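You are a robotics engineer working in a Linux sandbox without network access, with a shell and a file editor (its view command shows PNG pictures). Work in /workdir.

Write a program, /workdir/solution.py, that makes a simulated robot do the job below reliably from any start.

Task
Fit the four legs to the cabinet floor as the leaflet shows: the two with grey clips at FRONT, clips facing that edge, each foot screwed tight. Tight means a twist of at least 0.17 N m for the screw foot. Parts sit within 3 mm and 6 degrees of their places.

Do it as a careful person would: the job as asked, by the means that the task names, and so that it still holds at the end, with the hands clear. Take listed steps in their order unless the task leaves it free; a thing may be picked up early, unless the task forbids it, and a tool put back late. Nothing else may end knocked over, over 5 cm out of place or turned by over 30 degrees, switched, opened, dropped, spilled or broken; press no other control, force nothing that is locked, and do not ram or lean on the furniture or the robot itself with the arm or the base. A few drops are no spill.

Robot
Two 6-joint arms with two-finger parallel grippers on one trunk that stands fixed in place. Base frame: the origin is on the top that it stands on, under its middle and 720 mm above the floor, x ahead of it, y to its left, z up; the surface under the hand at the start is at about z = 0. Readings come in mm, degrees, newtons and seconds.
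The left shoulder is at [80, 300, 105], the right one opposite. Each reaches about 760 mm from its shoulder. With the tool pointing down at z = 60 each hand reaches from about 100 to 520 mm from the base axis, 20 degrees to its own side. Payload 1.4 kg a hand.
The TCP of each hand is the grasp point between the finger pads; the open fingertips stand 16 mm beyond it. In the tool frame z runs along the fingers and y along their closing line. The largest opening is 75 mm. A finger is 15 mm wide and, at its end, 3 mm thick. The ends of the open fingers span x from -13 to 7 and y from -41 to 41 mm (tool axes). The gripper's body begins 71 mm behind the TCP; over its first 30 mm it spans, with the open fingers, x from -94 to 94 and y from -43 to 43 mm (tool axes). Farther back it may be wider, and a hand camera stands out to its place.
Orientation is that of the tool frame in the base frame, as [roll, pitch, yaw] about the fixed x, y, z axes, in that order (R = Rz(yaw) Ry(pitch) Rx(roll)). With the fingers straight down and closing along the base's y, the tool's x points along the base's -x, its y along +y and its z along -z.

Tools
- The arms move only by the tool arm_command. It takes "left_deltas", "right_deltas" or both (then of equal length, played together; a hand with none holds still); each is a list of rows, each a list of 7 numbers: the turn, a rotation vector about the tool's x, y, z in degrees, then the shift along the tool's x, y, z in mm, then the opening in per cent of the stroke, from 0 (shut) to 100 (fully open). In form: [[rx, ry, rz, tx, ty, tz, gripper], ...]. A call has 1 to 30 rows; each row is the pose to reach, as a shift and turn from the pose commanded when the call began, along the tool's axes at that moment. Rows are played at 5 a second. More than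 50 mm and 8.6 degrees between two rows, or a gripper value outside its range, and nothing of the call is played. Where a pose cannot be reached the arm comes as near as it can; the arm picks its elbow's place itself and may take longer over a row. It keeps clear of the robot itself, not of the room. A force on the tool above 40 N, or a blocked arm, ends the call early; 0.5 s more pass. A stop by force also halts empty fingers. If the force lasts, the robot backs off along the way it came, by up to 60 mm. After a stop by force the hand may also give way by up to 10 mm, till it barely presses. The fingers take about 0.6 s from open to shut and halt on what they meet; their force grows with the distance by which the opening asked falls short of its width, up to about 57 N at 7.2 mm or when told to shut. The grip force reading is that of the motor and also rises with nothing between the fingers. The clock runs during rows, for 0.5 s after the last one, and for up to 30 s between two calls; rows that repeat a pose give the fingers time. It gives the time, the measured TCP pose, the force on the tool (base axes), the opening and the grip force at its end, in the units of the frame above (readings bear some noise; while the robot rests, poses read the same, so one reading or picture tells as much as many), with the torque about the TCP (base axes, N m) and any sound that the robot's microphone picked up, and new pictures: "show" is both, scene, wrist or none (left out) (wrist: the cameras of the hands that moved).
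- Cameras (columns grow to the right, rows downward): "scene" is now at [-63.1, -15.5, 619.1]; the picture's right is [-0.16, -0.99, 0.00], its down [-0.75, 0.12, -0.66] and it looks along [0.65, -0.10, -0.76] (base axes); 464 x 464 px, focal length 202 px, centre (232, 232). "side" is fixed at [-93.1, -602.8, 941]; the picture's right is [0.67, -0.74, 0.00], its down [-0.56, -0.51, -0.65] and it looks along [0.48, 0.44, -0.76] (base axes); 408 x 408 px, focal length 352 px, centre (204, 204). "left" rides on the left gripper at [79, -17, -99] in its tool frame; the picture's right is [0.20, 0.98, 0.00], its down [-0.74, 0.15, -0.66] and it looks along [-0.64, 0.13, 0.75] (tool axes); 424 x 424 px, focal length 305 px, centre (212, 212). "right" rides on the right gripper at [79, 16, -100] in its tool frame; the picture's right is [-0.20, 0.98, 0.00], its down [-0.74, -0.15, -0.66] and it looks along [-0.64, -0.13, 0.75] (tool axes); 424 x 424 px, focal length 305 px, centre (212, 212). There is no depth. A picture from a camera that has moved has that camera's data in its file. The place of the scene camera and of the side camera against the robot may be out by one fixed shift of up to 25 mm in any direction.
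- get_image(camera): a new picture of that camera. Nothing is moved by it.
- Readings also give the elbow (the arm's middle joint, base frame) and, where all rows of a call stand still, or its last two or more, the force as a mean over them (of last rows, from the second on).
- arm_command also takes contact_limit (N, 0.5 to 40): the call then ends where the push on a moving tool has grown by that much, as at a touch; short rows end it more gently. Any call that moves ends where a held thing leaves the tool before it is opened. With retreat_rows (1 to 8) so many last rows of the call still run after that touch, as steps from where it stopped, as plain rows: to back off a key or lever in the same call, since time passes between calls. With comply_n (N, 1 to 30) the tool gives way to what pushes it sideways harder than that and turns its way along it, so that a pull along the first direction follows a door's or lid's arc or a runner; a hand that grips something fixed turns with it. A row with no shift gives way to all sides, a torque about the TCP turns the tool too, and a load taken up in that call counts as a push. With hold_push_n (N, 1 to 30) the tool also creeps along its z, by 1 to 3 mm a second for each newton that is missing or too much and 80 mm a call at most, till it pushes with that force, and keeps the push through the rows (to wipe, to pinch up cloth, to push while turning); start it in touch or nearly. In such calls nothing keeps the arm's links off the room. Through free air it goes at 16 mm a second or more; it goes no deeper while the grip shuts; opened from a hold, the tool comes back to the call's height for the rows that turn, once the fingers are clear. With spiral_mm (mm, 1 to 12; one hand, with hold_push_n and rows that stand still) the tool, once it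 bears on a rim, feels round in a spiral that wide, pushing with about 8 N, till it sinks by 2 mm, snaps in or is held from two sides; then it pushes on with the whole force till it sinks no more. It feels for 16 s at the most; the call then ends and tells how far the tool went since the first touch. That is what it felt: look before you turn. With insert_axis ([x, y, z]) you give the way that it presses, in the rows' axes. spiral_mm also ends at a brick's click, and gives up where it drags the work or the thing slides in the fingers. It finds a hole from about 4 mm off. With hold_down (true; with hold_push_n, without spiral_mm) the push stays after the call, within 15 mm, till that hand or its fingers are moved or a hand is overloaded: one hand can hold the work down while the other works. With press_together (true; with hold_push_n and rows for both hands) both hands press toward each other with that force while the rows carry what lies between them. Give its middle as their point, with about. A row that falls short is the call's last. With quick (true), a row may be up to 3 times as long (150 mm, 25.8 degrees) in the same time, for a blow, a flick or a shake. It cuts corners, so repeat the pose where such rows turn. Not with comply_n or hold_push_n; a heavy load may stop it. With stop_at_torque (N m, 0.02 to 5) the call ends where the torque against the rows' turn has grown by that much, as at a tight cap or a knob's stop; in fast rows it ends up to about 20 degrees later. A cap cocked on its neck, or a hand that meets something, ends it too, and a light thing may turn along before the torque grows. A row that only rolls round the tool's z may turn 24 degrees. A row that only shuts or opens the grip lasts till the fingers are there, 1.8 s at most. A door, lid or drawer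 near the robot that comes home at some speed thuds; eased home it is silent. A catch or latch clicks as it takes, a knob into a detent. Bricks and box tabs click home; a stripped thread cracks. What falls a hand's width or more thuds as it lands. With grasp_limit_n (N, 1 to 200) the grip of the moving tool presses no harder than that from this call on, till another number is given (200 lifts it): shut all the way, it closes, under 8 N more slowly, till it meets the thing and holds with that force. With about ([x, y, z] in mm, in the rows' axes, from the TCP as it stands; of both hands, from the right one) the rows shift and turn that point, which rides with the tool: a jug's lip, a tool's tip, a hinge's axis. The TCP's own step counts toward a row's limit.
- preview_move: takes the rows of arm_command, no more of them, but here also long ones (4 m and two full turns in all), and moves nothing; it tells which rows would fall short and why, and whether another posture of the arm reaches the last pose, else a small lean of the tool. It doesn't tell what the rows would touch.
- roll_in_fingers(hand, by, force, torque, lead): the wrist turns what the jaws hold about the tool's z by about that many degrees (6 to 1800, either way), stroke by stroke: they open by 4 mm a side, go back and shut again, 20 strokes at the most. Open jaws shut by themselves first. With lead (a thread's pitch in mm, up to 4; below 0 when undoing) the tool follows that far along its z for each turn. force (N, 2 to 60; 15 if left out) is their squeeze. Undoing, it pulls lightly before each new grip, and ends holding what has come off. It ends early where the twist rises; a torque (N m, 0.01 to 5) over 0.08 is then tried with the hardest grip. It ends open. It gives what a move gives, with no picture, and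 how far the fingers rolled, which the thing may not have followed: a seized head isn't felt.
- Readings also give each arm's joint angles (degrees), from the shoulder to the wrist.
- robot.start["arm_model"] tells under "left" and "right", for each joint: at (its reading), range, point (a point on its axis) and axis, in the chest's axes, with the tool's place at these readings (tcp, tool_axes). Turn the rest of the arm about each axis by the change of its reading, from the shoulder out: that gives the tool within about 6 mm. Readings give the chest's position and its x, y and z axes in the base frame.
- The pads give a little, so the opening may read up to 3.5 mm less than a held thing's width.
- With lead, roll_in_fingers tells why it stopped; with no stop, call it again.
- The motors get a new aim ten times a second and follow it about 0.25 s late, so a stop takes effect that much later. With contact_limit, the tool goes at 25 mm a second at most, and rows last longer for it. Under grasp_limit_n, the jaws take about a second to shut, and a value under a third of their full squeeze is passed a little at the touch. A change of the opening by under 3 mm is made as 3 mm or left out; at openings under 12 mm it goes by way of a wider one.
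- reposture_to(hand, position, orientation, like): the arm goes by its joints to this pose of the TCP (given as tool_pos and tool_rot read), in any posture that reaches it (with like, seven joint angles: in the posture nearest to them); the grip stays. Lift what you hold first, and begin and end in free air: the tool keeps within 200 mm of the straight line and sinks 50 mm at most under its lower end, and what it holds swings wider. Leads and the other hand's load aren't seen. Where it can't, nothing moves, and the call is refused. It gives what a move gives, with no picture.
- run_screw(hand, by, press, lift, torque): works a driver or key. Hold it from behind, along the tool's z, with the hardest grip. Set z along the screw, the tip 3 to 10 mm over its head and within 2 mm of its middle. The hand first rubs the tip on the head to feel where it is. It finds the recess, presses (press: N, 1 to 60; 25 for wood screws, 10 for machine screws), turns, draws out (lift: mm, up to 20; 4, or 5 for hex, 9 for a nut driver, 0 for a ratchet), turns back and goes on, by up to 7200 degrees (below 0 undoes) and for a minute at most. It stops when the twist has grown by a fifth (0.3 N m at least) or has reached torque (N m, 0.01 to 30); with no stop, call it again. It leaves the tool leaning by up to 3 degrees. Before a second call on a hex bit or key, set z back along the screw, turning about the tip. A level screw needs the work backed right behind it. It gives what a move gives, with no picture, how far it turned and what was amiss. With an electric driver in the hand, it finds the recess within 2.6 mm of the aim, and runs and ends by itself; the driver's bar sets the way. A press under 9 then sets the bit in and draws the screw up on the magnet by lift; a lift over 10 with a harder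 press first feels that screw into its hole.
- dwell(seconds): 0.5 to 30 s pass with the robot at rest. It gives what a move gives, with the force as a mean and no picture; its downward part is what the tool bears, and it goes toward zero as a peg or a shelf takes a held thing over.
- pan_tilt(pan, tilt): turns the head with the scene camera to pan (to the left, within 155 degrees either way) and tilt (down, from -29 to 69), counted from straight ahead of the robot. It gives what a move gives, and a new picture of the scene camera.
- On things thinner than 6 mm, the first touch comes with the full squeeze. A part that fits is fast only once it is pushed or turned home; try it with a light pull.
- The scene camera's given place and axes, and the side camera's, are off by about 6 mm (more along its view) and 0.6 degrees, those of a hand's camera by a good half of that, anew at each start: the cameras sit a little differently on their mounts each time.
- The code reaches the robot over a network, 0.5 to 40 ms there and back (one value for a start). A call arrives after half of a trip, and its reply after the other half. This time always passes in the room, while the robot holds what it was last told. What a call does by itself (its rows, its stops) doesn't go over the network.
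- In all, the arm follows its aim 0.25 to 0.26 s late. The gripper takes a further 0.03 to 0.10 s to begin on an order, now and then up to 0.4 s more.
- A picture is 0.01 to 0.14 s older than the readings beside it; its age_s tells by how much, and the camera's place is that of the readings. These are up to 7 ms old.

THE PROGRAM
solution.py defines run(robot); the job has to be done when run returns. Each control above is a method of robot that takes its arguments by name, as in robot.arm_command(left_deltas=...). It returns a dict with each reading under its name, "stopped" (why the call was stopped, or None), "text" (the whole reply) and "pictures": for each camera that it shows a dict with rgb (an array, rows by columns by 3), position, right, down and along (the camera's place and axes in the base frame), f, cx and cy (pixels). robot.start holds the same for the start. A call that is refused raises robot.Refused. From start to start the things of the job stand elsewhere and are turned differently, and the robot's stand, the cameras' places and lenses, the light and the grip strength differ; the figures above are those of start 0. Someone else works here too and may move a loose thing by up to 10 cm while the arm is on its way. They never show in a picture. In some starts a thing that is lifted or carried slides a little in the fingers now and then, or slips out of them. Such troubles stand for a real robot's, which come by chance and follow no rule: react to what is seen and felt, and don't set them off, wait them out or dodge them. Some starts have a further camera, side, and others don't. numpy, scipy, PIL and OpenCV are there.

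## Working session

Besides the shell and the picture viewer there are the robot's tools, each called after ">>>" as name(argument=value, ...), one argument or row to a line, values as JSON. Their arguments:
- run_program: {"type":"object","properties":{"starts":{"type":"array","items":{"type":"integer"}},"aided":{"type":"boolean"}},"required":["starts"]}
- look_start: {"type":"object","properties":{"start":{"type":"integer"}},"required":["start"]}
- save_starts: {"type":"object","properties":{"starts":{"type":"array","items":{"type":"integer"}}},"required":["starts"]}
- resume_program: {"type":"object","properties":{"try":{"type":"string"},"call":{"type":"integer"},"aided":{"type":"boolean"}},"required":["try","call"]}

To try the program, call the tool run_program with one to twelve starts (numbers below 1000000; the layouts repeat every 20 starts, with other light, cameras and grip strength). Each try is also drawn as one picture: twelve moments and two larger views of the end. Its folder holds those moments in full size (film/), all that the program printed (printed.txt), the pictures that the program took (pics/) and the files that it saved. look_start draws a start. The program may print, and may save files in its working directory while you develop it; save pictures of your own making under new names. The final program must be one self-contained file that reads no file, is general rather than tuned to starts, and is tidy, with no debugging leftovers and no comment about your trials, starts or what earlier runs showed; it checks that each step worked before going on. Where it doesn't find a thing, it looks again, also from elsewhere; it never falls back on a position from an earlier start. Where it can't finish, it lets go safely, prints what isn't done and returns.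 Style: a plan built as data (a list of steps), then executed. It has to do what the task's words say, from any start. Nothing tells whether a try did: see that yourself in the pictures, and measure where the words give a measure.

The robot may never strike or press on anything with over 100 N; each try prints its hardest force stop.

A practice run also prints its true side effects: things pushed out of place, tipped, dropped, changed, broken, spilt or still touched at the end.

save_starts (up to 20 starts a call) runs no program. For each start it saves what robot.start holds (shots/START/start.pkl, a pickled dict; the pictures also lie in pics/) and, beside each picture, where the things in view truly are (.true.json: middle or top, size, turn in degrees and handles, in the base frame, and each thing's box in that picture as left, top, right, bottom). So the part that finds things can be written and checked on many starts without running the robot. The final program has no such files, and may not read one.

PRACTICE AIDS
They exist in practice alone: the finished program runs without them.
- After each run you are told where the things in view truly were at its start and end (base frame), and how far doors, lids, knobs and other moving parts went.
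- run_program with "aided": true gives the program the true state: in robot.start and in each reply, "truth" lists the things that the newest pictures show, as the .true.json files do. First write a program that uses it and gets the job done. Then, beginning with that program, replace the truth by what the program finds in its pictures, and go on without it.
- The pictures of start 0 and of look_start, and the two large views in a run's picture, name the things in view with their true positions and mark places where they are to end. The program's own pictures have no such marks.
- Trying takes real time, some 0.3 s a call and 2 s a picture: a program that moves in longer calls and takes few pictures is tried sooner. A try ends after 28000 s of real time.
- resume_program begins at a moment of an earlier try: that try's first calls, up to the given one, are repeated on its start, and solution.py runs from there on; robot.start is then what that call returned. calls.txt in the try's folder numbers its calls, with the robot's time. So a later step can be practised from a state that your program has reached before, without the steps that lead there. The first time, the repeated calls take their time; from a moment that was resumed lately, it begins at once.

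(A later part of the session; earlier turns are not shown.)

```bash
cd /workdir; cat > tools_list.py <<'E'
import json,pickle,glob
for s in range(20):
    seen={}
    for f in glob.glob(f'shots/{s}/pics/*.true.json'):
        for t in json.load(open(f))['things']:
            seen[(t['name'],tuple(t['centre']))]=t
    st=pickle.load(open(f'shots/{s}/start.pkl','rb'))
    print('---',s,list(st['pictures']),st['head pan, tilt'],st['left_tool_pos'],st['right_tool_pos'],{c:(p['rgb'].shape[0],p['f']) for c,p in st['pictures'].items()}, st['pictures']['scene']['position'])
    for k in sorted(seen):
        t=seen[k]
        if any(w in k[0] for w in('leg','foot','cabinet')):
            print('  ',t['name'],t['centre'],t.get('size'),t.get('yaw'),t.get('foot_top_z'))
    print('   others',[(k[0],k[1]) for k in seen if not any(w in k[0] for w in('leg','foot','cabinet'))])
E
python3 tools_list.py
python3 -c "
from PIL import Image
ims=[Image.open(f'shots/{s}/pics/000_scene.png').convert('RGB').resize((464,464)) for s in range(20)]
for k in range(2):
  W=Image.new('RGB',(464*4,464*3))
  for i,im in enumerate(ims[k*12:k*12+12]): W.paste(im,(i%4*464,i//4*464))
  W.save(f'pics/all{k}.png')
"
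```

```text
--- 0 ['scene', 'right', 'left', 'side'] [-9.0, 49.0] [398.2, 297.8, 134.5] [397.0, -297.8, 131.1] {'scene': (464, 202.3), 'right': (424, 304.8), 'left': (424, 304.8), 'side': (408, 352.4)} [-63.1 -15.5 619.1]
   cabinet floor panel [325.0, -75.0, 32.0] [264.0, 240.0, 39.0] -90.0 [12.0, 51.0]
   leg kit board [325.0, -40.0, 13.0] [640.0, 265.0, 25.0] -90.0 [0.0, 25.0]
   leg leaflet [589.0, -454.0, 133.0] [420.0, 193.0, 265.0] -87.0 [0.0, 265.0]
   plain leg [385.0, -257.0, 57.0] [38.0, 38.0, 90.0] -90.0 [12.0, 102.0]
   plain leg [425.0, 108.0, 57.0] [38.0, 38.0, 90.0] -90.0 [12.0, 102.0]
   plinth clip leg [265.0, -257.0, 57.0] [40.0, 47.0, 90.0] -90.0 [12.0, 102.0]
   plinth clip leg [345.0, 108.0, 57.0] [40.0, 47.0, 90.0] -90.0 [12.0, 102.0]
   screw foot [260.0, -330.0, 33.0] [52.0, 52.0, 42.0] -90.0 [12.0, 55.0]
   screw foot [389.0, 255.0, 33.0] [52.0, 52.0, 42.0] -90.0 [12.0, 55.0]
   screw foot [400.0, -330.0, 33.0] [52.0, 52.0, 42.0] -90.0 [12.0, 55.0]
   screw foot [420.0, 186.0, 33.0] [52.0, 52.0, 42.0] -90.0 [12.0, 55.0]
   others [('vice jaw', (414.0, 640.0, 93.0)), ('worktop end piece', (720.0, 450.0, 194.0)), ('vice handle', (293.0, 640.0, 57.0)), ('orange t-shirt', (77.0, -597.0, 44.0))]
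--- 1 ['scene', 'right', 'left', 'side'] [-12.6, 46.6] [397.8, 297.7, 131.4] [399.3, -297.8, 130.6] {'scene': (464, 229.3), 'right': (424, 304.8), 'left': (424, 304.8), 'side': (408, 449.5)} [-61.1 -22.  623.5]
   cabinet floor panel [325.0, -125.0, 32.0] [264.0, 240.0, 39.0] -90.0 [12.0, 51.0]
   leg kit board [325.0, -90.0, 13.0] [640.0, 265.0, 25.0] -90.0 [0.0, 25.0]
   leg leaflet [574.0, -504.0, 133.0] [420.0, 193.0, 265.0] -90.0 [0.0, 265.0]
   plain leg [385.0, -307.0, 57.0] [38.0, 38.0, 90.0] -90.0 [12.0, 102.0]
   plain leg [425.0, 58.0, 57.0] [38.0, 38.0, 90.0] -90.0 [12.0, 102.0]
   plinth clip leg [265.0, -307.0, 57.0] [40.0, 47.0, 90.0] -90.0 [12.0, 102.0]
   plinth clip leg [345.0, 58.0, 57.0] [40.0, 47.0, 90.0] -90.0 [12.0, 102.0]
   screw foot [260.0, -380.0, 33.0] [52.0, 52.0, 42.0] -90.0 [12.0, 55.0]
   screw foot [389.0, 205.0, 33.0] [52.0, 52.0, 42.0] -90.0 [12.0, 55.0]
   screw foot [400.0, -380.0, 33.0] [52.0, 52.0, 42.0] -90.0 [12.0, 55.0]
   screw foot [420.0, 136.0, 33.0] [52.0, 52.0, 42.0] -90.0 [12.0, 55.0]
   others [('vice jaw', (414.0, 590.0, 93.0)), ('vice handle', (293.0, 590.0, 57.0)), ('worktop end piece', (720.0, 400.0, 194.0))]
--- 2 ['scene', 'right', 'left', 'side'] [-8.2, 46.3] [398.1, 297.9, 131.5] [398.5, -298.0, 130.6] {'scene': (464, 210.8), 'right': (424, 304.8), 'left': (424, 304.8), 'side': (408, 374.3)} [-59.4 -14.5 623.9]
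   cabinet floor panel [325.0, -75.0, 32.0] [264.0, 240.0, 39.0] -90.0 [12.0, 51.0]
   leg kit board [325.0, -40.0, 13.0] [640.0, 265.0, 25.0] -90.0 [0.0, 25.0]
   leg leaflet [586.0, -453.0, 133.0] [420.0, 193.0, 265.0] -89.0 [0.0, 265.0]
   plain leg [385.0, -257.0, 57.0] [38.0, 38.0, 90.0] -90.0 [12.0, 102.0]
   plain leg [425.0, 108.0, 57.0] [38.0, 38.0, 90.0] -90.0 [12.0, 102.0]
   plinth clip leg [265.0, -257.0, 57.0] [40.0, 47.0, 90.0] -90.0 [12.0, 102.0]
   plinth clip leg [345.0, 108.0, 57.0] [40.0, 47.0, 90.0] -90.0 [12.0, 102.0]
   screw foot [260.0, -330.0, 33.0] [52.0, 52.0, 42.0] -90.0 [12.0, 55.0]
   screw foot [389.0, 255.0, 33.0] [52.0, 52.0, 42.0] -90.0 [12.0, 55.0]
   screw foot [400.0, -330.0, 33.0] [52.0, 52.0, 42.0] -90.0 [12.0, 55.0]
   screw foot [420.0, 186.0, 33.0] [52.0, 52.0, 42.0] -90.0 [12.0, 55.0]
   others [('vice jaw', (414.0, 640.0, 93.0)), ('worktop end piece', (720.0, 450.0, 194.0)), ('vice handle', (293.0, 640.0, 57.0)), ('orange t-shirt', (77.0, -597.0, 44.0))]
--- 3 ['scene', 'right', 'left', 'side'] [-8.1, 54.1] [398.2, 298.1, 131.7] [398.5, -298.0, 130.7] {'scene': (464, 233.0), 'right': (424, 304.8), 'left': (424, 304.8), 'side': (408, 508.1)} [-69.8 -12.8 610.7]
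   cabinet floor panel [325.0, -75.0, 32.0] [264.0, 240.0, 39.0] -90.0 [12.0, 51.0]
   leg kit board [325.0, -40.0, 13.0] [640.0, 265.0, 25.0] -90.0 [0.0, 25.0]
   leg leaflet [599.0, -436.0, 133.0] [420.0, 193.0, 265.0] -93.0 [0.0, 265.0]
   plain leg [385.0, -257.0, 57.0] [38.0, 38.0, 90.0] -90.0 [12.0, 102.0]
   plain leg [425.0, 108.0, 57.0] [38.0, 38.0, 90.0] -90.0 [12.0, 102.0]
   plinth clip leg [265.0, -257.0, 57.0] [40.0, 47.0, 90.0] -90.0 [12.0, 102.0]
   plinth clip leg [345.0, 108.0, 57.0] [40.0, 47.0, 90.0] -90.0 [12.0, 102.0]
   screw foot [260.0, -330.0, 33.0] [52.0, 52.0, 42.0] -90.0 [12.0, 55.0]
   screw foot [389.0, 255.0, 33.0] [52.0, 52.0, 42.0] -90.0 [12.0, 55.0]
   screw foot [400.0, -330.0, 33.0] [52.0, 52.0, 42.0] -90.0 [12.0, 55.0]
   screw foot [420.0, 186.0, 33.0] [52.0, 52.0, 42.0] -90.0 [12.0, 55.0]
   others [('vice jaw', (414.0, 640.0, 93.0)), ('worktop end piece', (720.0, 450.0, 194.0)), ('orange t-shirt', (77.0, -597.0, 44.0))]
--- 4 ['scene', 'right', 'left', 'side'] [-6.3, 61.0] [398.8, 298.0, 131.3] [398.8, -297.8, 130.9] {'scene': (464, 225.3), 'right': (424, 304.8), 'left': (424, 304.8), 'side': (408, 486.2)} [-80.   -8.8 600.4]
   cabinet floor panel [325.0, -75.0, 32.0] [264.0, 240.0, 39.0] -90.0 [12.0, 51.0]
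   leg kit board [325.0, -40.0, 13.0] [640.0, 265.0, 25.0] -90.0 [0.0, 25.0]
   leg leaflet [587.0, -455.0, 133.0] [420.0, 193.0, 265.0] -93.0 [0.0, 265.0]
   plain leg [385.0, -257.0, 57.0] [38.0, 38.0, 90.0] -90.0 [12.0, 102.0]
   plain leg [425.0, 108.0, 57.0] [38.0, 38.0, 90.0] -90.0 [12.0, 102.0]
   plinth clip leg [265.0, -257.0, 57.0] [40.0, 47.0, 90.0] -90.0 [12.0, 102.0]
   plinth clip leg [345.0, 108.0, 57.0] [40.0, 47.0, 90.0] -90.0 [12.0, 102.0]
   screw foot [260.0, -330.0, 33.0] [52.0, 52.0, 42.0] -90.0 [12.0, 55.0]
   screw foot [389.0, 255.0, 33.0] [52.0, 52.0, 42.0] -90.0 [12.0, 55.0]
   screw foot [400.0, -330.0, 33.0] [52.0, 52.0, 42.0] -90.0 [12.0, 55.0]
   screw foot [420.0, 186.0, 33.0] [52.0, 52.0, 42.0] -90.0 [12.0, 55.0]
   others [('vice jaw', (414.0, 640.0, 93.0)), ('worktop end piece', (720.0, 450.0, 194.0)), ('vice handle', (293.0, 640.0, 57.0)), ('orange t-shirt', (77.0, -597.0, 44.0))]
--- 5 ['scene', 'right', 'left', 'side'] [-9.1, 55.0] [398.1, 297.8, 133.4] [398.4, -298.0, 130.9] {'scene': (464, 177.0), 'right': (424, 304.8), 'left': (424, 304.8), 'side': (408, 506.3)} [-71.2 -14.2 609.4]
   cabinet floor panel [325.0, -75.0, 32.0] [264.0, 240.0, 39.0] -90.0 [12.0, 51.0]
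   leg kit board [325.0, -40.0, 13.0] [640.0, 265.0, 25.0] -90.0 [0.0, 25.0]
   leg leaflet [597.0, -438.0, 133.0] [420.0, 193.0, 265.0] -93.0 [0.0, 265.0]
   plain leg [385.0, -257.0, 57.0] [38.0, 38.0, 90.0] -90.0 [12.0, 102.0]
   plain leg [425.0, 108.0, 57.0] [38.0, 38.0, 90.0] -90.0 [12.0, 102.0]
   plinth clip leg [265.0, -257.0, 57.0] [40.0, 47.0, 90.0] -90.0 [12.0, 102.0]
   plinth clip leg [345.0, 108.0, 57.0] [40.0, 47.0, 90.0] -90.0 [12.0, 102.0]
   screw foot [260.0, -330.0, 33.0] [52.0, 52.0, 42.0] -90.0 [12.0, 55.0]
   screw foot [389.0, 255.0, 33.0] [52.0, 52.0, 42.0] -90.0 [12.0, 55.0]
   screw foot [400.0, -330.0, 33.0] [52.0, 52.0, 42.0] -90.0 [12.0, 55.0]
   screw foot [420.0, 186.0, 33.0] [52.0, 52.0, 42.0] -90.0 [12.0, 55.0]
   others [('vice jaw', (414.0, 640.0, 93.0)), ('worktop end piece', (720.0, 450.0, 194.0)), ('vice handle', (293.0, 640.0, 57.0)), ('orange t-shirt', (77.0, -597.0, 44.0))]
--- 6 ['scene', 'right', 'left', 'side'] [-11.5, 40.6] [398.7, 297.8, 131.0] [397.8, -297.5, 130.7] {'scene': (464, 185.1), 'right': (424, 304.8), 'left': (424, 304.8), 'side': (408, 491.7)} [-54.1 -21.5 634.4]
   cabinet floor panel [325.0, -75.0, 32.0] [264.0, 240.0, 39.0] -90.0 [12.0, 51.0]
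   leg kit board [325.0, -40.0, 13.0] [640.0, 265.0, 25.0] -90.0 [0.0, 25.0]
   leg leaflet [594.0, -456.0, 133.0] [420.0, 193.0, 265.0] -92.0 [0.0, 265.0]
   plain leg [385.0, -257.0, 57.0] [38.0, 38.0, 90.0] -90.0 [12.0, 102.0]
   plain leg [425.0, 108.0, 57.0] [38.0, 38.0, 90.0] -90.0 [12.0, 102.0]
   plinth clip leg [265.0, -257.0, 57.0] [40.0, 47.0, 90.0] -90.0 [12.0, 102.0]
   plinth clip leg [345.0, 108.0, 57.0] [40.0, 47.0, 90.0] -90.0 [12.0, 102.0]
   screw foot [260.0, -330.0, 33.0] [52.0, 52.0, 42.0] -90.0 [12.0, 55.0]
   screw foot [389.0, 255.0, 33.0] [52.0, 52.0, 42.0] -90.0 [12.0, 55.0]
   screw foot [400.0, -330.0, 33.0] [52.0, 52.0, 42.0] -90.0 [12.0, 55.0]
   screw foot [420.0, 186.0, 33.0] [52.0, 52.0, 42.0] -90.0 [12.0, 55.0]
   others [('vice jaw', (414.0, 640.0, 93.0)), ('worktop end piece', (720.0, 450.0, 194.0)), ('vice handle', (293.0, 640.0, 57.0)), ('orange t-shirt', (77.0, -597.0, 44.0))]
--- 7 ['scene', 'right', 'left', 'side'] [-5.8, 47.6] [398.6, 298.2, 131.6] [398.5, -298.1, 130.7] {'scene': (464, 225.5), 'right': (424, 304.8), 'left': (424, 304.8), 'side': (408, 481.3)} [-60.6 -10.1 621.6]
   cabinet floor panel [325.0, -75.0, 32.0] [264.0, 240.0, 39.0] -90.0 [12.0, 51.0]
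   leg kit board [325.0, -40.0, 13.0] [640.0, 265.0, 25.0] -90.0 [0.0, 25.0]
   leg leaflet [596.0, -444.0, 133.0] [420.0, 193.0, 265.0] -90.0 [0.0, 265.0]
   plain leg [385.0, -257.0, 57.0] [38.0, 38.0, 90.0] -90.0 [12.0, 102.0]
   plain leg [425.0, 108.0, 57.0] [38.0, 38.0, 90.0] -90.0 [12.0, 102.0]
   plinth clip leg [265.0, -257.0, 57.0] [40.0, 47.0, 90.0] -90.0 [12.0, 102.0]
   plinth clip leg [345.0, 108.0, 57.0] [40.0, 47.0, 90.0] -90.0 [12.0, 102.0]
   screw foot [260.0, -330.0, 33.0] [52.0, 52.0, 42.0] -90.0 [12.0, 55.0]
   screw foot [389.0, 255.0, 33.0] [52.0, 52.0, 42.0] -90.0 [12.0, 55.0]
   screw foot [400.0, -330.0, 33.0] [52.0, 52.0, 42.0] -90.0 [12.0, 55.0]
   screw foot [420.0, 186.0, 33.0] [52.0, 52.0, 42.0] -90.0 [12.0, 55.0]
   others [('vice jaw', (414.0, 640.0, 93.0)), ('worktop end piece', (720.0, 450.0, 194.0)), ('vice handle', (293.0, 640.0, 57.0)), ('orange t-shirt', (77.0, -597.0, 44.0))]
--- 8 ['scene', 'right', 'left', 'side'] [-5.8, 55.8] [396.6, 298.1, 132.5] [399.0, -298.1, 130.9] {'scene': (464, 215.6), 'right': (424, 304.8), 'left': (424, 304.8), 'side': (408, 362.4)} [-71.9  -8.9 608.1]
   cabinet floor panel [325.0, -75.0, 32.0] [264.0, 240.0, 39.0] -90.0 [12.0, 51.0]
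   leg kit board [325.0, -40.0, 13.0] [640.0, 265.0, 25.0] -90.0 [0.0, 25.0]
   leg leaflet [597.0, -451.0, 133.0] [420.0, 193.0, 265.0] -87.0 [0.0, 265.0]
   plain leg [385.0, -257.0, 57.0] [38.0, 38.0, 90.0] -90.0 [12.0, 102.0]
   plain leg [425.0, 108.0, 57.0] [38.0, 38.0, 90.0] -90.0 [12.0, 102.0]
   plinth clip leg [265.0, -257.0, 57.0] [40.0, 47.0, 90.0] -90.0 [12.0, 102.0]
   plinth clip leg [345.0, 108.0, 57.0] [40.0, 47.0, 90.0] -90.0 [12.0, 102.0]
   screw foot [260.0, -330.0, 33.0] [52.0, 52.0, 42.0] -90.0 [12.0, 55.0]
   screw foot [389.0, 255.0, 33.0] [52.0, 52.0, 42.0] -90.0 [12.0, 55.0]
   screw foot [400.0, -330.0, 33.0] [52.0, 52.0, 42.0] -90.0 [12.0, 55.0]
   screw foot [420.0, 186.0, 33.0] [52.0, 52.0, 42.0] -90.0 [12.0, 55.0]
   others [('vice jaw', (414.0, 640.0, 93.0)), ('worktop end piece', (720.0, 450.0, 194.0)), ('vice handle', (293.0, 640.0, 57.0)), ('orange t-shirt', (77.0, -597.0, 44.0))]
--- 9 ['scene', 'right', 'left', 'side'] [-4.2, 52.8] [398.2, 298.0, 133.2] [398.8, -297.9, 130.8] {'scene': (464, 206.6), 'right': (424, 304.8), 'left': (424, 304.8), 'side': (408, 350.3)} [-67.2  -6.9 613. ]
   cabinet floor panel [325.0, -75.0, 32.0] [264.0, 240.0, 39.0] -90.0 [12.0, 51.0]
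   leg kit board [325.0, -40.0, 13.0] [640.0, 265.0, 25.0] -90.0 [0.0, 25.0]
   leg leaflet [593.0, -454.0, 133.0] [420.0, 193.0, 265.0] -89.0 [0.0, 265.0]
   plain leg [385.0, -257.0, 57.0] [38.0, 38.0, 90.0] -90.0 [12.0, 102.0]
   plain leg [425.0, 108.0, 57.0] [38.0, 38.0, 90.0] -90.0 [12.0, 102.0]
   plinth clip leg [265.0, -257.0, 57.0] [40.0, 47.0, 90.0] -90.0 [12.0, 102.0]
   plinth clip leg [345.0, 108.0, 57.0] [40.0, 47.0, 90.0] -90.0 [12.0, 102.0]
   screw foot [260.0, -330.0, 33.0] [52.0, 52.0, 42.0] -90.0 [12.0, 55.0]
   screw foot [389.0, 255.0, 33.0] [52.0, 52.0, 42.0] -90.0 [12.0, 55.0]
   screw foot [400.0, -330.0, 33.0] [52.0, 52.0, 42.0] -90.0 [12.0, 55.0]
   screw foot [420.0, 186.0, 33.0] [52.0, 52.0, 42.0] -90.0 [12.0, 55.0]
   others [('vice jaw', (414.0, 640.0, 93.0)), ('worktop end piece', (720.0, 450.0, 194.0)), ('vice handle', (293.0, 640.0, 57.0)), ('orange t-shirt', (77.0, -597.0, 44.0))]
--- 10 ['scene', 'right', 'left', 'side'] [-6.4, 56.8] [399.7, 298.4, 114.5] [398.9, -298.2, 130.7] {'scene': (464, 210.3), 'right': (424, 304.8), 'left': (424, 304.8), 'side': (408, 560.5)} [-73.4  -9.8 606.6]
   cabinet floor panel [325.0, -75.0, 32.0] [264.0, 240.0, 39.0] -90.0 [12.0, 51.0]
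   leg kit board [325.0, -40.0, 13.0] [640.0, 265.0, 25.0] -90.0 [0.0, 25.0]
   leg leaflet [592.0, -452.0, 133.0] [420.0, 193.0, 265.0] -95.0 [0.0, 265.0]
   plain leg [385.0, -257.0, 57.0] [38.0, 38.0, 90.0] -90.0 [12.0, 102.0]
   plain leg [425.0, 108.0, 57.0] [38.0, 38.0, 90.0] -90.0 [12.0, 102.0]
   plinth clip leg [265.0, -257.0, 57.0] [40.0, 47.0, 90.0] -90.0 [12.0, 102.0]
   plinth clip leg [345.0, 108.0, 57.0] [40.0, 47.0, 90.0] -90.0 [12.0, 102.0]
   screw foot [260.0, -330.0, 33.0] [52.0, 52.0, 42.0] -90.0 [12.0, 55.0]
   screw foot [389.0, 255.0, 33.0] [52.0, 52.0, 42.0] -90.0 [12.0, 55.0]
   screw foot [400.0, -330.0, 33.0] [52.0, 52.0, 42.0] -90.0 [12.0, 55.0]
   screw foot [420.0, 186.0, 33.0] [52.0, 52.0, 42.0] -90.0 [12.0, 55.0]
   others [('vice jaw', (414.0, 640.0, 93.0)), ('worktop end piece', (720.0, 450.0, 194.0)), ('vice handle', (293.0, 640.0, 57.0)), ('orange t-shirt', (77.0, -597.0, 44.0))]
--- 11 ['scene', 'right', 'left', 'side'] [-9.1, 56.5] [397.1, 298.1, 132.0] [398.2, -298.3, 130.6] {'scene': (464, 199.0), 'right': (424, 304.8), 'left': (424, 304.8), 'side': (408, 560.5)} [-73.5 -13.8 607. ]
   cabinet floor panel [325.0, -75.0, 32.0] [264.0, 240.0, 39.0] -90.0 [12.0, 51.0]
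   leg kit board [325.0, -40.0, 13.0] [640.0, 265.0, 25.0] -90.0 [0.0, 25.0]
   leg leaflet [576.0, -449.0, 133.0] [420.0, 193.0, 265.0] -91.0 [0.0, 265.0]
   plain leg [385.0, -257.0, 57.0] [38.0, 38.0, 90.0] -90.0 [12.0, 102.0]
   plain leg [425.0, 108.0, 57.0] [38.0, 38.0, 90.0] -90.0 [12.0, 102.0]
   plinth clip leg [265.0, -257.0, 57.0] [40.0, 47.0, 90.0] -90.0 [12.0, 102.0]
   plinth clip leg [345.0, 108.0, 57.0] [40.0, 47.0, 90.0] -90.0 [12.0, 102.0]
   screw foot [260.0, -330.0, 33.0] [52.0, 52.0, 42.0] -90.0 [12.0, 55.0]
   screw foot [389.0, 255.0, 33.0] [52.0, 52.0, 42.0] -90.0 [12.0, 55.0]
   screw foot [400.0, -330.0, 33.0] [52.0, 52.0, 42.0] -90.0 [12.0, 55.0]
   screw foot [420.0, 186.0, 33.0] [52.0, 52.0, 42.0] -90.0 [12.0, 55.0]
   others [('vice jaw', (414.0, 640.0, 93.0)), ('worktop end piece', (720.0, 450.0, 194.0)), ('vice handle', (293.0, 640.0, 57.0)), ('orange t-shirt', (77.0, -597.0, 44.0))]
--- 12 ['scene', 'right', 'left', 'side'] [-5.6, 53.6] [398.5, 297.8, 131.1] [398.4, -297.6, 130.7] {'scene': (464, 222.5), 'right': (424, 304.8), 'left': (424, 304.8), 'side': (408, 560.5)} [-68.7  -9.  611.5]
   cabinet floor panel [325.0, -75.0, 32.0] [264.0, 240.0, 39.0] -90.0 [12.0, 51.0]
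   leg kit board [325.0, -40.0, 13.0] [640.0, 265.0, 25.0] -90.0 [0.0, 25.0]
   leg leaflet [600.0, -441.0, 133.0] [420.0, 193.0, 265.0] -94.0 [0.0, 265.0]
   plain leg [385.0, -257.0, 57.0] [38.0, 38.0, 90.0] -90.0 [12.0, 102.0]
   plain leg [425.0, 108.0, 57.0] [38.0, 38.0, 90.0] -90.0 [12.0, 102.0]
   plinth clip leg [265.0, -257.0, 57.0] [40.0, 47.0, 90.0] -90.0 [12.0, 102.0]
   plinth clip leg [345.0, 108.0, 57.0] [40.0, 47.0, 90.0] -90.0 [12.0, 102.0]
   screw foot [260.0, -330.0, 33.0] [52.0, 52.0, 42.0] -90.0 [12.0, 55.0]
   screw foot [389.0, 255.0, 33.0] [52.0, 52.0, 42.0] -90.0 [12.0, 55.0]
   screw foot [400.0, -330.0, 33.0] [52.0, 52.0, 42.0] -90.0 [12.0, 55.0]
   screw foot [420.0, 186.0, 33.0] [52.0, 52.0, 42.0] -90.0 [12.0, 55.0]
   others [('vice jaw', (414.0, 640.0, 93.0)), ('worktop end piece', (720.0, 450.0, 194.0)), ('vice handle', (293.0, 640.0, 57.0)), ('orange t-shirt', (77.0, -597.0, 44.0))]
--- 13 ['scene', 'right', 'left', 'side'] [-6.2, 55.0] [398.3, 298.3, 131.5] [398.4, -298.1, 131.0] {'scene': (464, 185.2), 'right': (424, 304.8), 'left': (424, 304.8), 'side': (408, 560.5)} [-70.7  -9.8 609.3]
   cabinet floor panel [325.0, -75.0, 32.0] [264.0, 240.0, 39.0] -90.0 [12.0, 51.0]
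   leg kit board [325.0, -40.0, 13.0] [640.0, 265.0, 25.0] -90.0 [0.0, 25.0]
   leg leaflet [612.0, -439.0, 133.0] [420.0, 193.0, 265.0] -90.0 [0.0, 265.0]
   plain leg [385.0, -257.0, 57.0] [38.0, 38.0, 90.0] -90.0 [12.0, 102.0]
   plain leg [425.0, 108.0, 57.0] [38.0, 38.0, 90.0] -90.0 [12.0, 102.0]
   plinth clip leg [265.0, -257.0, 57.0] [40.0, 47.0, 90.0] -90.0 [12.0, 102.0]
   plinth clip leg [345.0, 108.0, 57.0] [40.0, 47.0, 90.0] -90.0 [12.0, 102.0]
   screw foot [260.0, -330.0, 33.0] [52.0, 52.0, 42.0] -90.0 [12.0, 55.0]
   screw foot [389.0, 255.0, 33.0] [52.0, 52.0, 42.0] -90.0 [12.0, 55.0]
   screw foot [400.0, -330.0, 33.0] [52.0, 52.0, 42.0] -90.0 [12.0, 55.0]
   screw foot [420.0, 186.0, 33.0] [52.0, 52.0, 42.0] -90.0 [12.0, 55.0]
   others [('vice jaw', (414.0, 640.0, 93.0)), ('worktop end piece', (720.0, 450.0, 194.0)), ('vice handle', (293.0, 640.0, 57.0)), ('orange t-shirt', (77.0, -597.0, 44.0))]
--- 14 ['scene', 'right', 'left', 'side'] [-2.8, 58.5] [399.0, 297.7, 131.1] [397.8, -298.0, 130.9] {'scene': (464, 184.2), 'right': (424, 304.8), 'left': (424, 304.8), 'side': (408, 463.5)} [-75.7  -4.2 604. ]
   cabinet floor panel [325.0, -75.0, 32.0] [264.0, 240.0, 39.0] -90.0 [12.0, 51.0]
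   leg kit board [325.0, -40.0, 13.0] [640.0, 265.0, 25.0] -90.0 [0.0, 25.0]
   leg leaflet [597.0, -462.0, 133.0] [420.0, 193.0, 265.0] -88.0 [0.0, 265.0]
   plain leg [385.0, -257.0, 57.0] [38.0, 38.0, 90.0] -90.0 [12.0, 102.0]
   plain leg [425.0, 108.0, 57.0] [38.0, 38.0, 90.0] -90.0 [12.0, 102.0]
   plinth clip leg [265.0, -257.0, 57.0] [40.0, 47.0, 90.0] -90.0 [12.0, 102.0]
   plinth clip leg [345.0, 108.0, 57.0] [40.0, 47.0, 90.0] -90.0 [12.0, 102.0]
   screw foot [260.0, -330.0, 33.0] [52.0, 52.0, 42.0] -90.0 [12.0, 55.0]
   screw foot [389.0, 255.0, 33.0] [52.0, 52.0, 42.0] -90.0 [12.0, 55.0]
   screw foot [400.0, -330.0, 33.0] [52.0, 52.0, 42.0] -90.0 [12.0, 55.0]
   screw foot [420.0, 186.0, 33.0] [52.0, 52.0, 42.0] -90.0 [12.0, 55.0]
   others [('vice jaw', (414.0, 640.0, 93.0)), ('worktop end piece', (720.0, 450.0, 194.0)), ('vice handle', (293.0, 640.0, 57.0)), ('orange t-shirt', (77.0, -597.0, 44.0))]
--- 15 ['scene', 'right', 'left', 'side'] [-8.7, 51.9] [399.0, 298.1, 132.6] [397.3, -297.8, 131.3] {'scene': (464, 198.3), 'right': (424, 304.8), 'left': (424, 304.8), 'side': (408, 316.8)} [-66.9 -14.3 614.3]
   cabinet floor panel [325.0, -75.0, 32.0] [264.0, 240.0, 39.0] -90.0 [12.0, 51.0]
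   leg kit board [325.0, -40.0, 13.0] [640.0, 265.0, 25.0] -90.0 [0.0, 25.0]
   leg leaflet [613.0, -450.0, 133.0] [420.0, 193.0, 265.0] -91.0 [0.0, 265.0]
   plain leg [385.0, -257.0, 57.0] [38.0, 38.0, 90.0] -90.0 [12.0, 102.0]
   plain leg [425.0, 108.0, 57.0] [38.0, 38.0, 90.0] -90.0 [12.0, 102.0]
   plinth clip leg [265.0, -257.0, 57.0] [40.0, 47.0, 90.0] -90.0 [12.0, 102.0]
   plinth clip leg [345.0, 108.0, 57.0] [40.0, 47.0, 90.0] -90.0 [12.0, 102.0]
   screw foot [260.0, -330.0, 33.0] [52.0, 52.0, 42.0] -90.0 [12.0, 55.0]
   screw foot [389.0, 255.0, 33.0] [52.0, 52.0, 42.0] -90.0 [12.0, 55.0]
   screw foot [400.0, -330.0, 33.0] [52.0, 52.0, 42.0] -90.0 [12.0, 55.0]
   screw foot [420.0, 186.0, 33.0] [52.0, 52.0, 42.0] -90.0 [12.0, 55.0]
   others [('worktop end piece', (720.0, 450.0, 194.0)), ('vice handle', (293.0, 640.0, 57.0)), ('fuse box case', (505.0, -195.0, -229.0)), ('fuse box kit board', (463.0, -195.0, -257.0)), ('fuse box cover', (505.0, 88.0, -240.0))]
--- 16 ['scene', 'right', 'left', 'side'] [-8.1, 53.4] [398.4, 297.3, 128.3] [398.8, -297.2, 130.8] {'scene': (464, 203.9), 'right': (424, 304.8), 'left': (424, 304.8), 'side': (408, 534.1)} [-68.7 -12.9 611.9]
   cabinet floor panel [325.0, -75.0, 32.0] [264.0, 240.0, 39.0] -90.0 [12.0, 51.0]
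   leg kit board [325.0, -40.0, 13.0] [640.0, 265.0, 25.0] -90.0 [0.0, 25.0]
   leg leaflet [590.0, -435.0, 133.0] [420.0, 193.0, 265.0] -90.0 [0.0, 265.0]
   plain leg [385.0, -257.0, 57.0] [38.0, 38.0, 90.0] -90.0 [12.0, 102.0]
   plain leg [425.0, 108.0, 57.0] [38.0, 38.0, 90.0] -90.0 [12.0, 102.0]
   plinth clip leg [265.0, -257.0, 57.0] [40.0, 47.0, 90.0] -90.0 [12.0, 102.0]
   plinth clip leg [345.0, 108.0, 57.0] [40.0, 47.0, 90.0] -90.0 [12.0, 102.0]
   screw foot [260.0, -330.0, 33.0] [52.0, 52.0, 42.0] -90.0 [12.0, 55.0]
   screw foot [389.0, 255.0, 33.0] [52.0, 52.0, 42.0] -90.0 [12.0, 55.0]
   screw foot [400.0, -330.0, 33.0] [52.0, 52.0, 42.0] -90.0 [12.0, 55.0]
   screw foot [420.0, 186.0, 33.0] [52.0, 52.0, 42.0] -90.0 [12.0, 55.0]
   others [('vice jaw', (414.0, 640.0, 93.0)), ('worktop end piece', (720.0, 450.0, 194.0)), ('vice handle', (293.0, 640.0, 57.0)), ('orange t-shirt', (77.0, -597.0, 44.0))]
--- 17 ['scene', 'right', 'left', 'side'] [-6.6, 44.1] [397.2, 297.7, 132.2] [398.7, -298.2, 130.8] {'scene': (464, 206.2), 'right': (424, 304.8), 'left': (424, 304.8), 'side': (408, 397.5)} [-56.4 -11.9 627.9]
   cabinet floor panel [325.0, -75.0, 32.0] [264.0, 240.0, 39.0] -90.0 [12.0, 51.0]
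   leg kit board [325.0, -40.0, 13.0] [640.0, 265.0, 25.0] -90.0 [0.0, 25.0]
   leg leaflet [604.0, -438.0, 133.0] [420.0, 193.0, 265.0] -94.0 [0.0, 265.0]
   plain leg [385.0, -257.0, 57.0] [38.0, 38.0, 90.0] -90.0 [12.0, 102.0]
   plain leg [425.0, 108.0, 57.0] [38.0, 38.0, 90.0] -90.0 [12.0, 102.0]
   plinth clip leg [265.0, -257.0, 57.0] [40.0, 47.0, 90.0] -90.0 [12.0, 102.0]
   plinth clip leg [345.0, 108.0, 57.0] [40.0, 47.0, 90.0] -90.0 [12.0, 102.0]
   screw foot [260.0, -330.0, 33.0] [52.0, 52.0, 42.0] -90.0 [12.0, 55.0]
   screw foot [389.0, 255.0, 33.0] [52.0, 52.0, 42.0] -90.0 [12.0, 55.0]
   screw foot [400.0, -330.0, 33.0] [52.0, 52.0, 42.0] -90.0 [12.0, 55.0]
   screw foot [420.0, 186.0, 33.0] [52.0, 52.0, 42.0] -90.0 [12.0, 55.0]
   others [('vice jaw', (414.0, 640.0, 93.0)), ('worktop end piece', (720.0, 450.0, 194.0)), ('vice handle', (293.0, 640.0, 57.0)), ('orange t-shirt', (77.0, -597.0, 44.0))]
--- 18 ['scene', 'right', 'left', 'side'] [-5.2, 58.0] [397.9, 297.9, 135.2] [399.8, -298.2, 130.4] {'scene': (464, 234.3), 'right': (424, 304.8), 'left': (424, 304.8), 'side': (408, 345.2)} [-75.1  -7.8 604.7]
   cabinet floor panel [325.0, -75.0, 32.0] [264.0, 240.0, 39.0] -90.0 [12.0, 51.0]
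   leg kit board [325.0, -40.0, 13.0] [640.0, 265.0, 25.0] -90.0 [0.0, 25.0]
   leg leaflet [593.0, -435.0, 133.0] [420.0, 193.0, 265.0] -95.0 [0.0, 265.0]
   plain leg [385.0, -257.0, 57.0] [38.0, 38.0, 90.0] -90.0 [12.0, 102.0]
   plain leg [425.0, 108.0, 57.0] [38.0, 38.0, 90.0] -90.0 [12.0, 102.0]
   plinth clip leg [265.0, -257.0, 57.0] [40.0, 47.0, 90.0] -90.0 [12.0, 102.0]
   plinth clip leg [345.0, 108.0, 57.0] [40.0, 47.0, 90.0] -90.0 [12.0, 102.0]
   screw foot [260.0, -330.0, 33.0] [52.0, 52.0, 42.0] -90.0 [12.0, 55.0]
   screw foot [389.0, 255.0, 33.0] [52.0, 52.0, 42.0] -90.0 [12.0, 55.0]
   screw foot [400.0, -330.0, 33.0] [52.0, 52.0, 42.0] -90.0 [12.0, 55.0]
   screw foot [420.0, 186.0, 33.0] [52.0, 52.0, 42.0] -90.0 [12.0, 55.0]
   others [('vice jaw', (414.0, 640.0, 93.0)), ('worktop end piece', (720.0, 450.0, 194.0)), ('vice handle', (293.0, 640.0, 57.0)), ('orange t-shirt', (77.0, -597.0, 44.0))]
--- 19 ['scene', 'right', 'left', 'side'] [-6.8, 56.0] [398.9, 298.0, 122.6] [397.0, -298.7, 131.2] {'scene': (464, 198.2), 'right': (424, 304.8), 'left': (424, 304.8), 'side': (408, 523.7)} [-72.2 -10.4 607.8]
   cabinet floor panel [325.0, -75.0, 32.0] [264.0, 240.0, 39.0] -90.0 [12.0, 51.0]
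   leg kit board [325.0, -40.0, 13.0] [640.0, 265.0, 25.0] -90.0 [0.0, 25.0]
   leg leaflet [598.0, -458.0, 133.0] [420.0, 193.0, 265.0] -88.0 [0.0, 265.0]
   plain leg [385.0, -257.0, 57.0] [38.0, 38.0, 90.0] -90.0 [12.0, 102.0]
   plain leg [425.0, 108.0, 57.0] [38.0, 38.0, 90.0] -90.0 [12.0, 102.0]
   plinth clip leg [265.0, -257.0, 57.0] [40.0, 47.0, 90.0] -90.0 [12.0, 102.0]
   plinth clip leg [345.0, 108.0, 57.0] [40.0, 47.0, 90.0] -90.0 [12.0, 102.0]
   screw foot [260.0, -330.0, 33.0] [52.0, 52.0, 42.0] -90.0 [12.0, 55.0]
   screw foot [389.0, 255.0, 33.0] [52.0, 52.0, 42.0] -90.0 [12.0, 55.0]
   screw foot [400.0, -330.0, 33.0] [52.0, 52.0, 42.0] -90.0 [12.0, 55.0]
   screw foot [420.0, 186.0, 33.0] [52.0, 52.0, 42.0] -90.0 [12.0, 55.0]
   others [('vice jaw', (414.0, 640.0, 93.0)), ('worktop end piece', (720.0, 450.0, 194.0)), ('vice handle', (293.0, 640.0, 57.0)), ('orange t-shirt', (77.0, -597.0, 44.0))]
```

View /workdir/pics/all0.png

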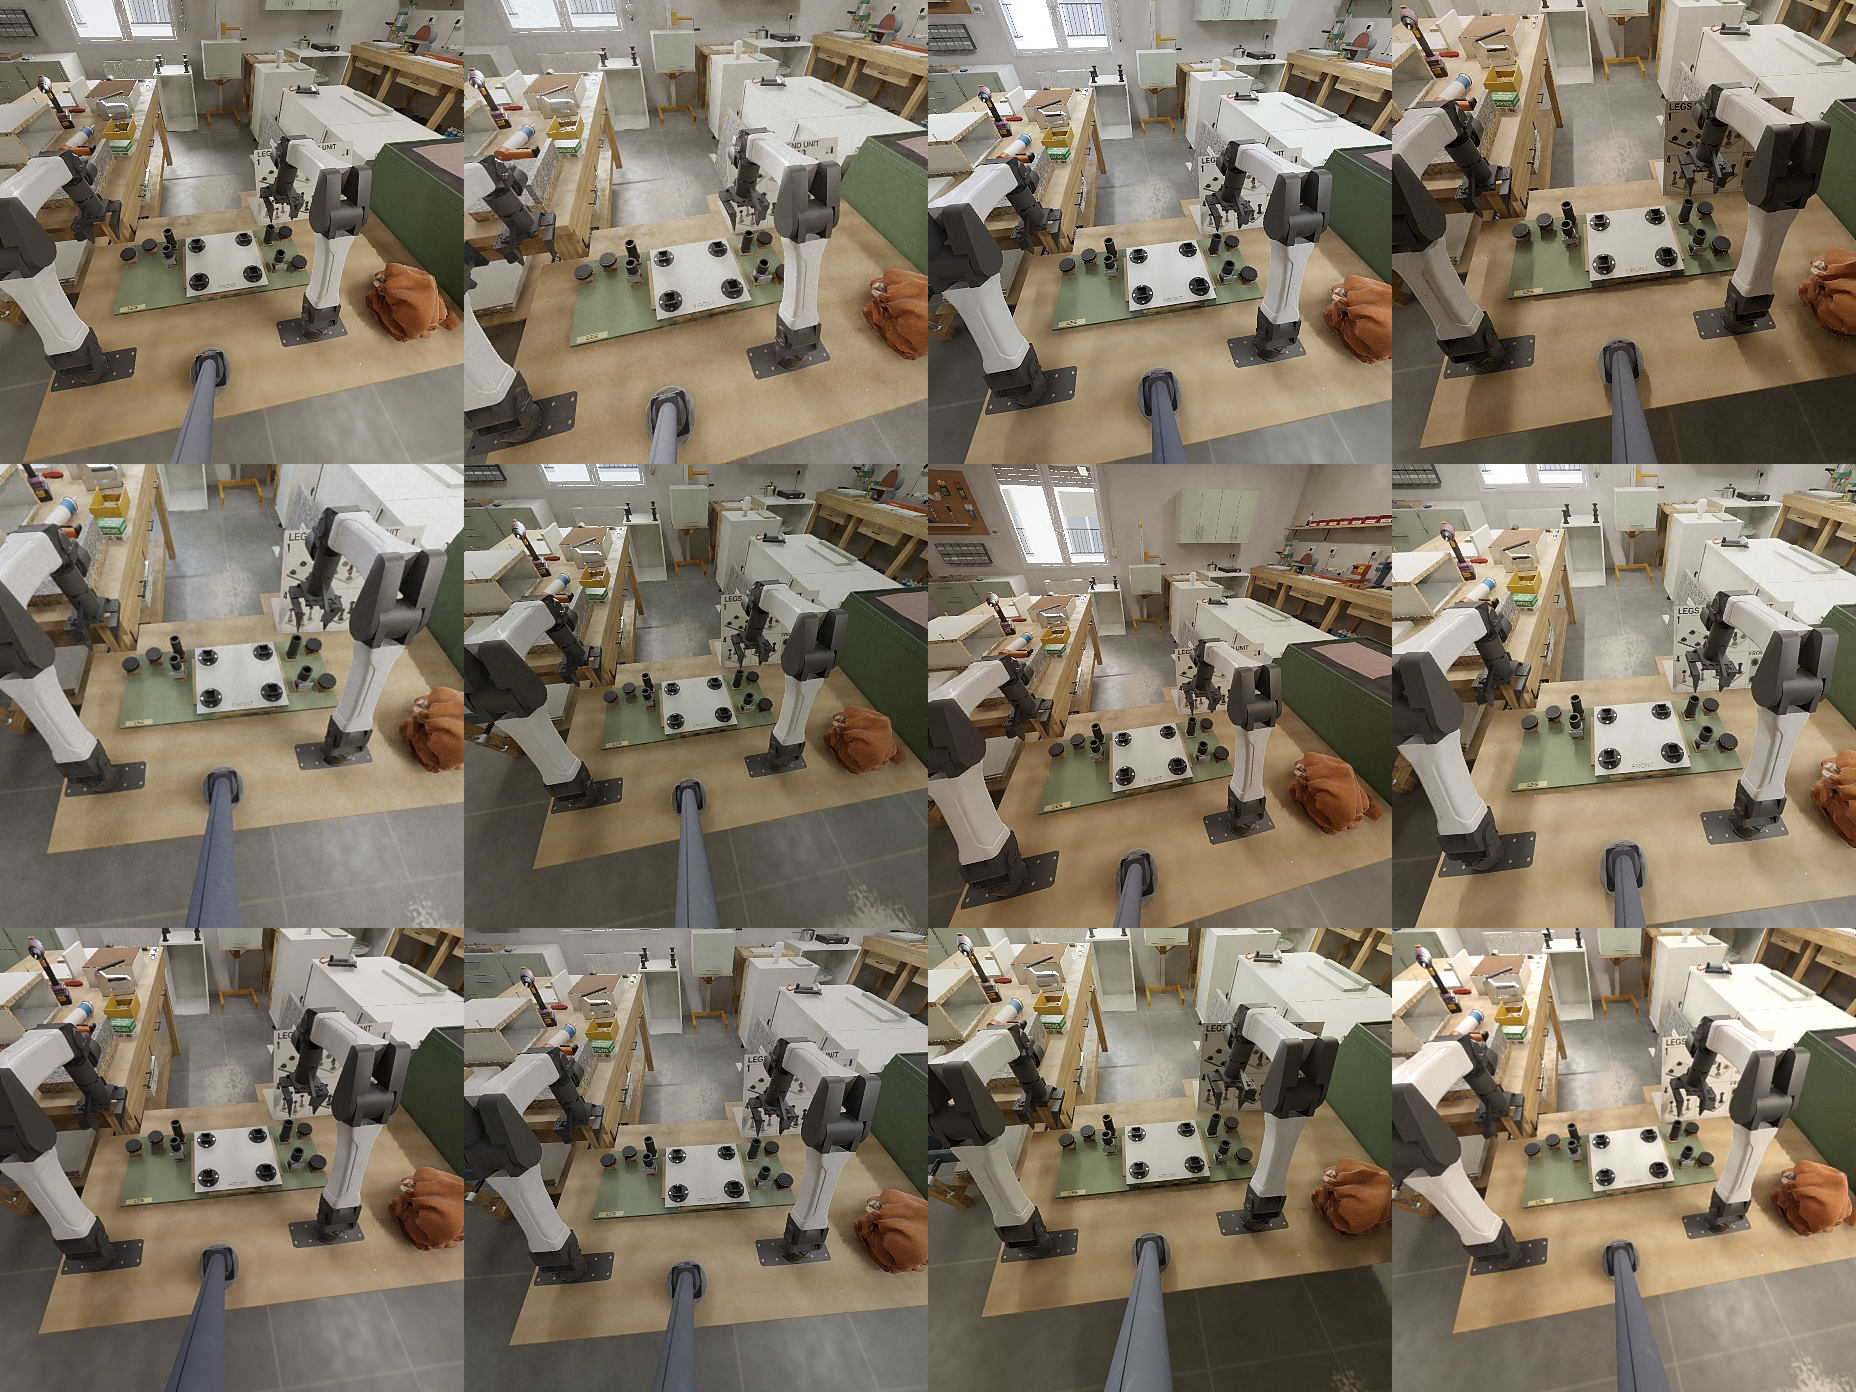

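```bash
cd /workdir; python3 -c "
from PIL import Image
ims=[Image.open(f'shots/{s}/pics/000_side.png').convert('RGB') for s in (10,11,12,13,16,19)]
W=Image.new('RGB',(612*3,612*2))
for i,im in enumerate(ims): W.paste(im.resize((612,612),Image.LANCZOS),(i%3*612,i//3*612))
W.save(f'pics/side.png')
"
```

```text
(no output)
```

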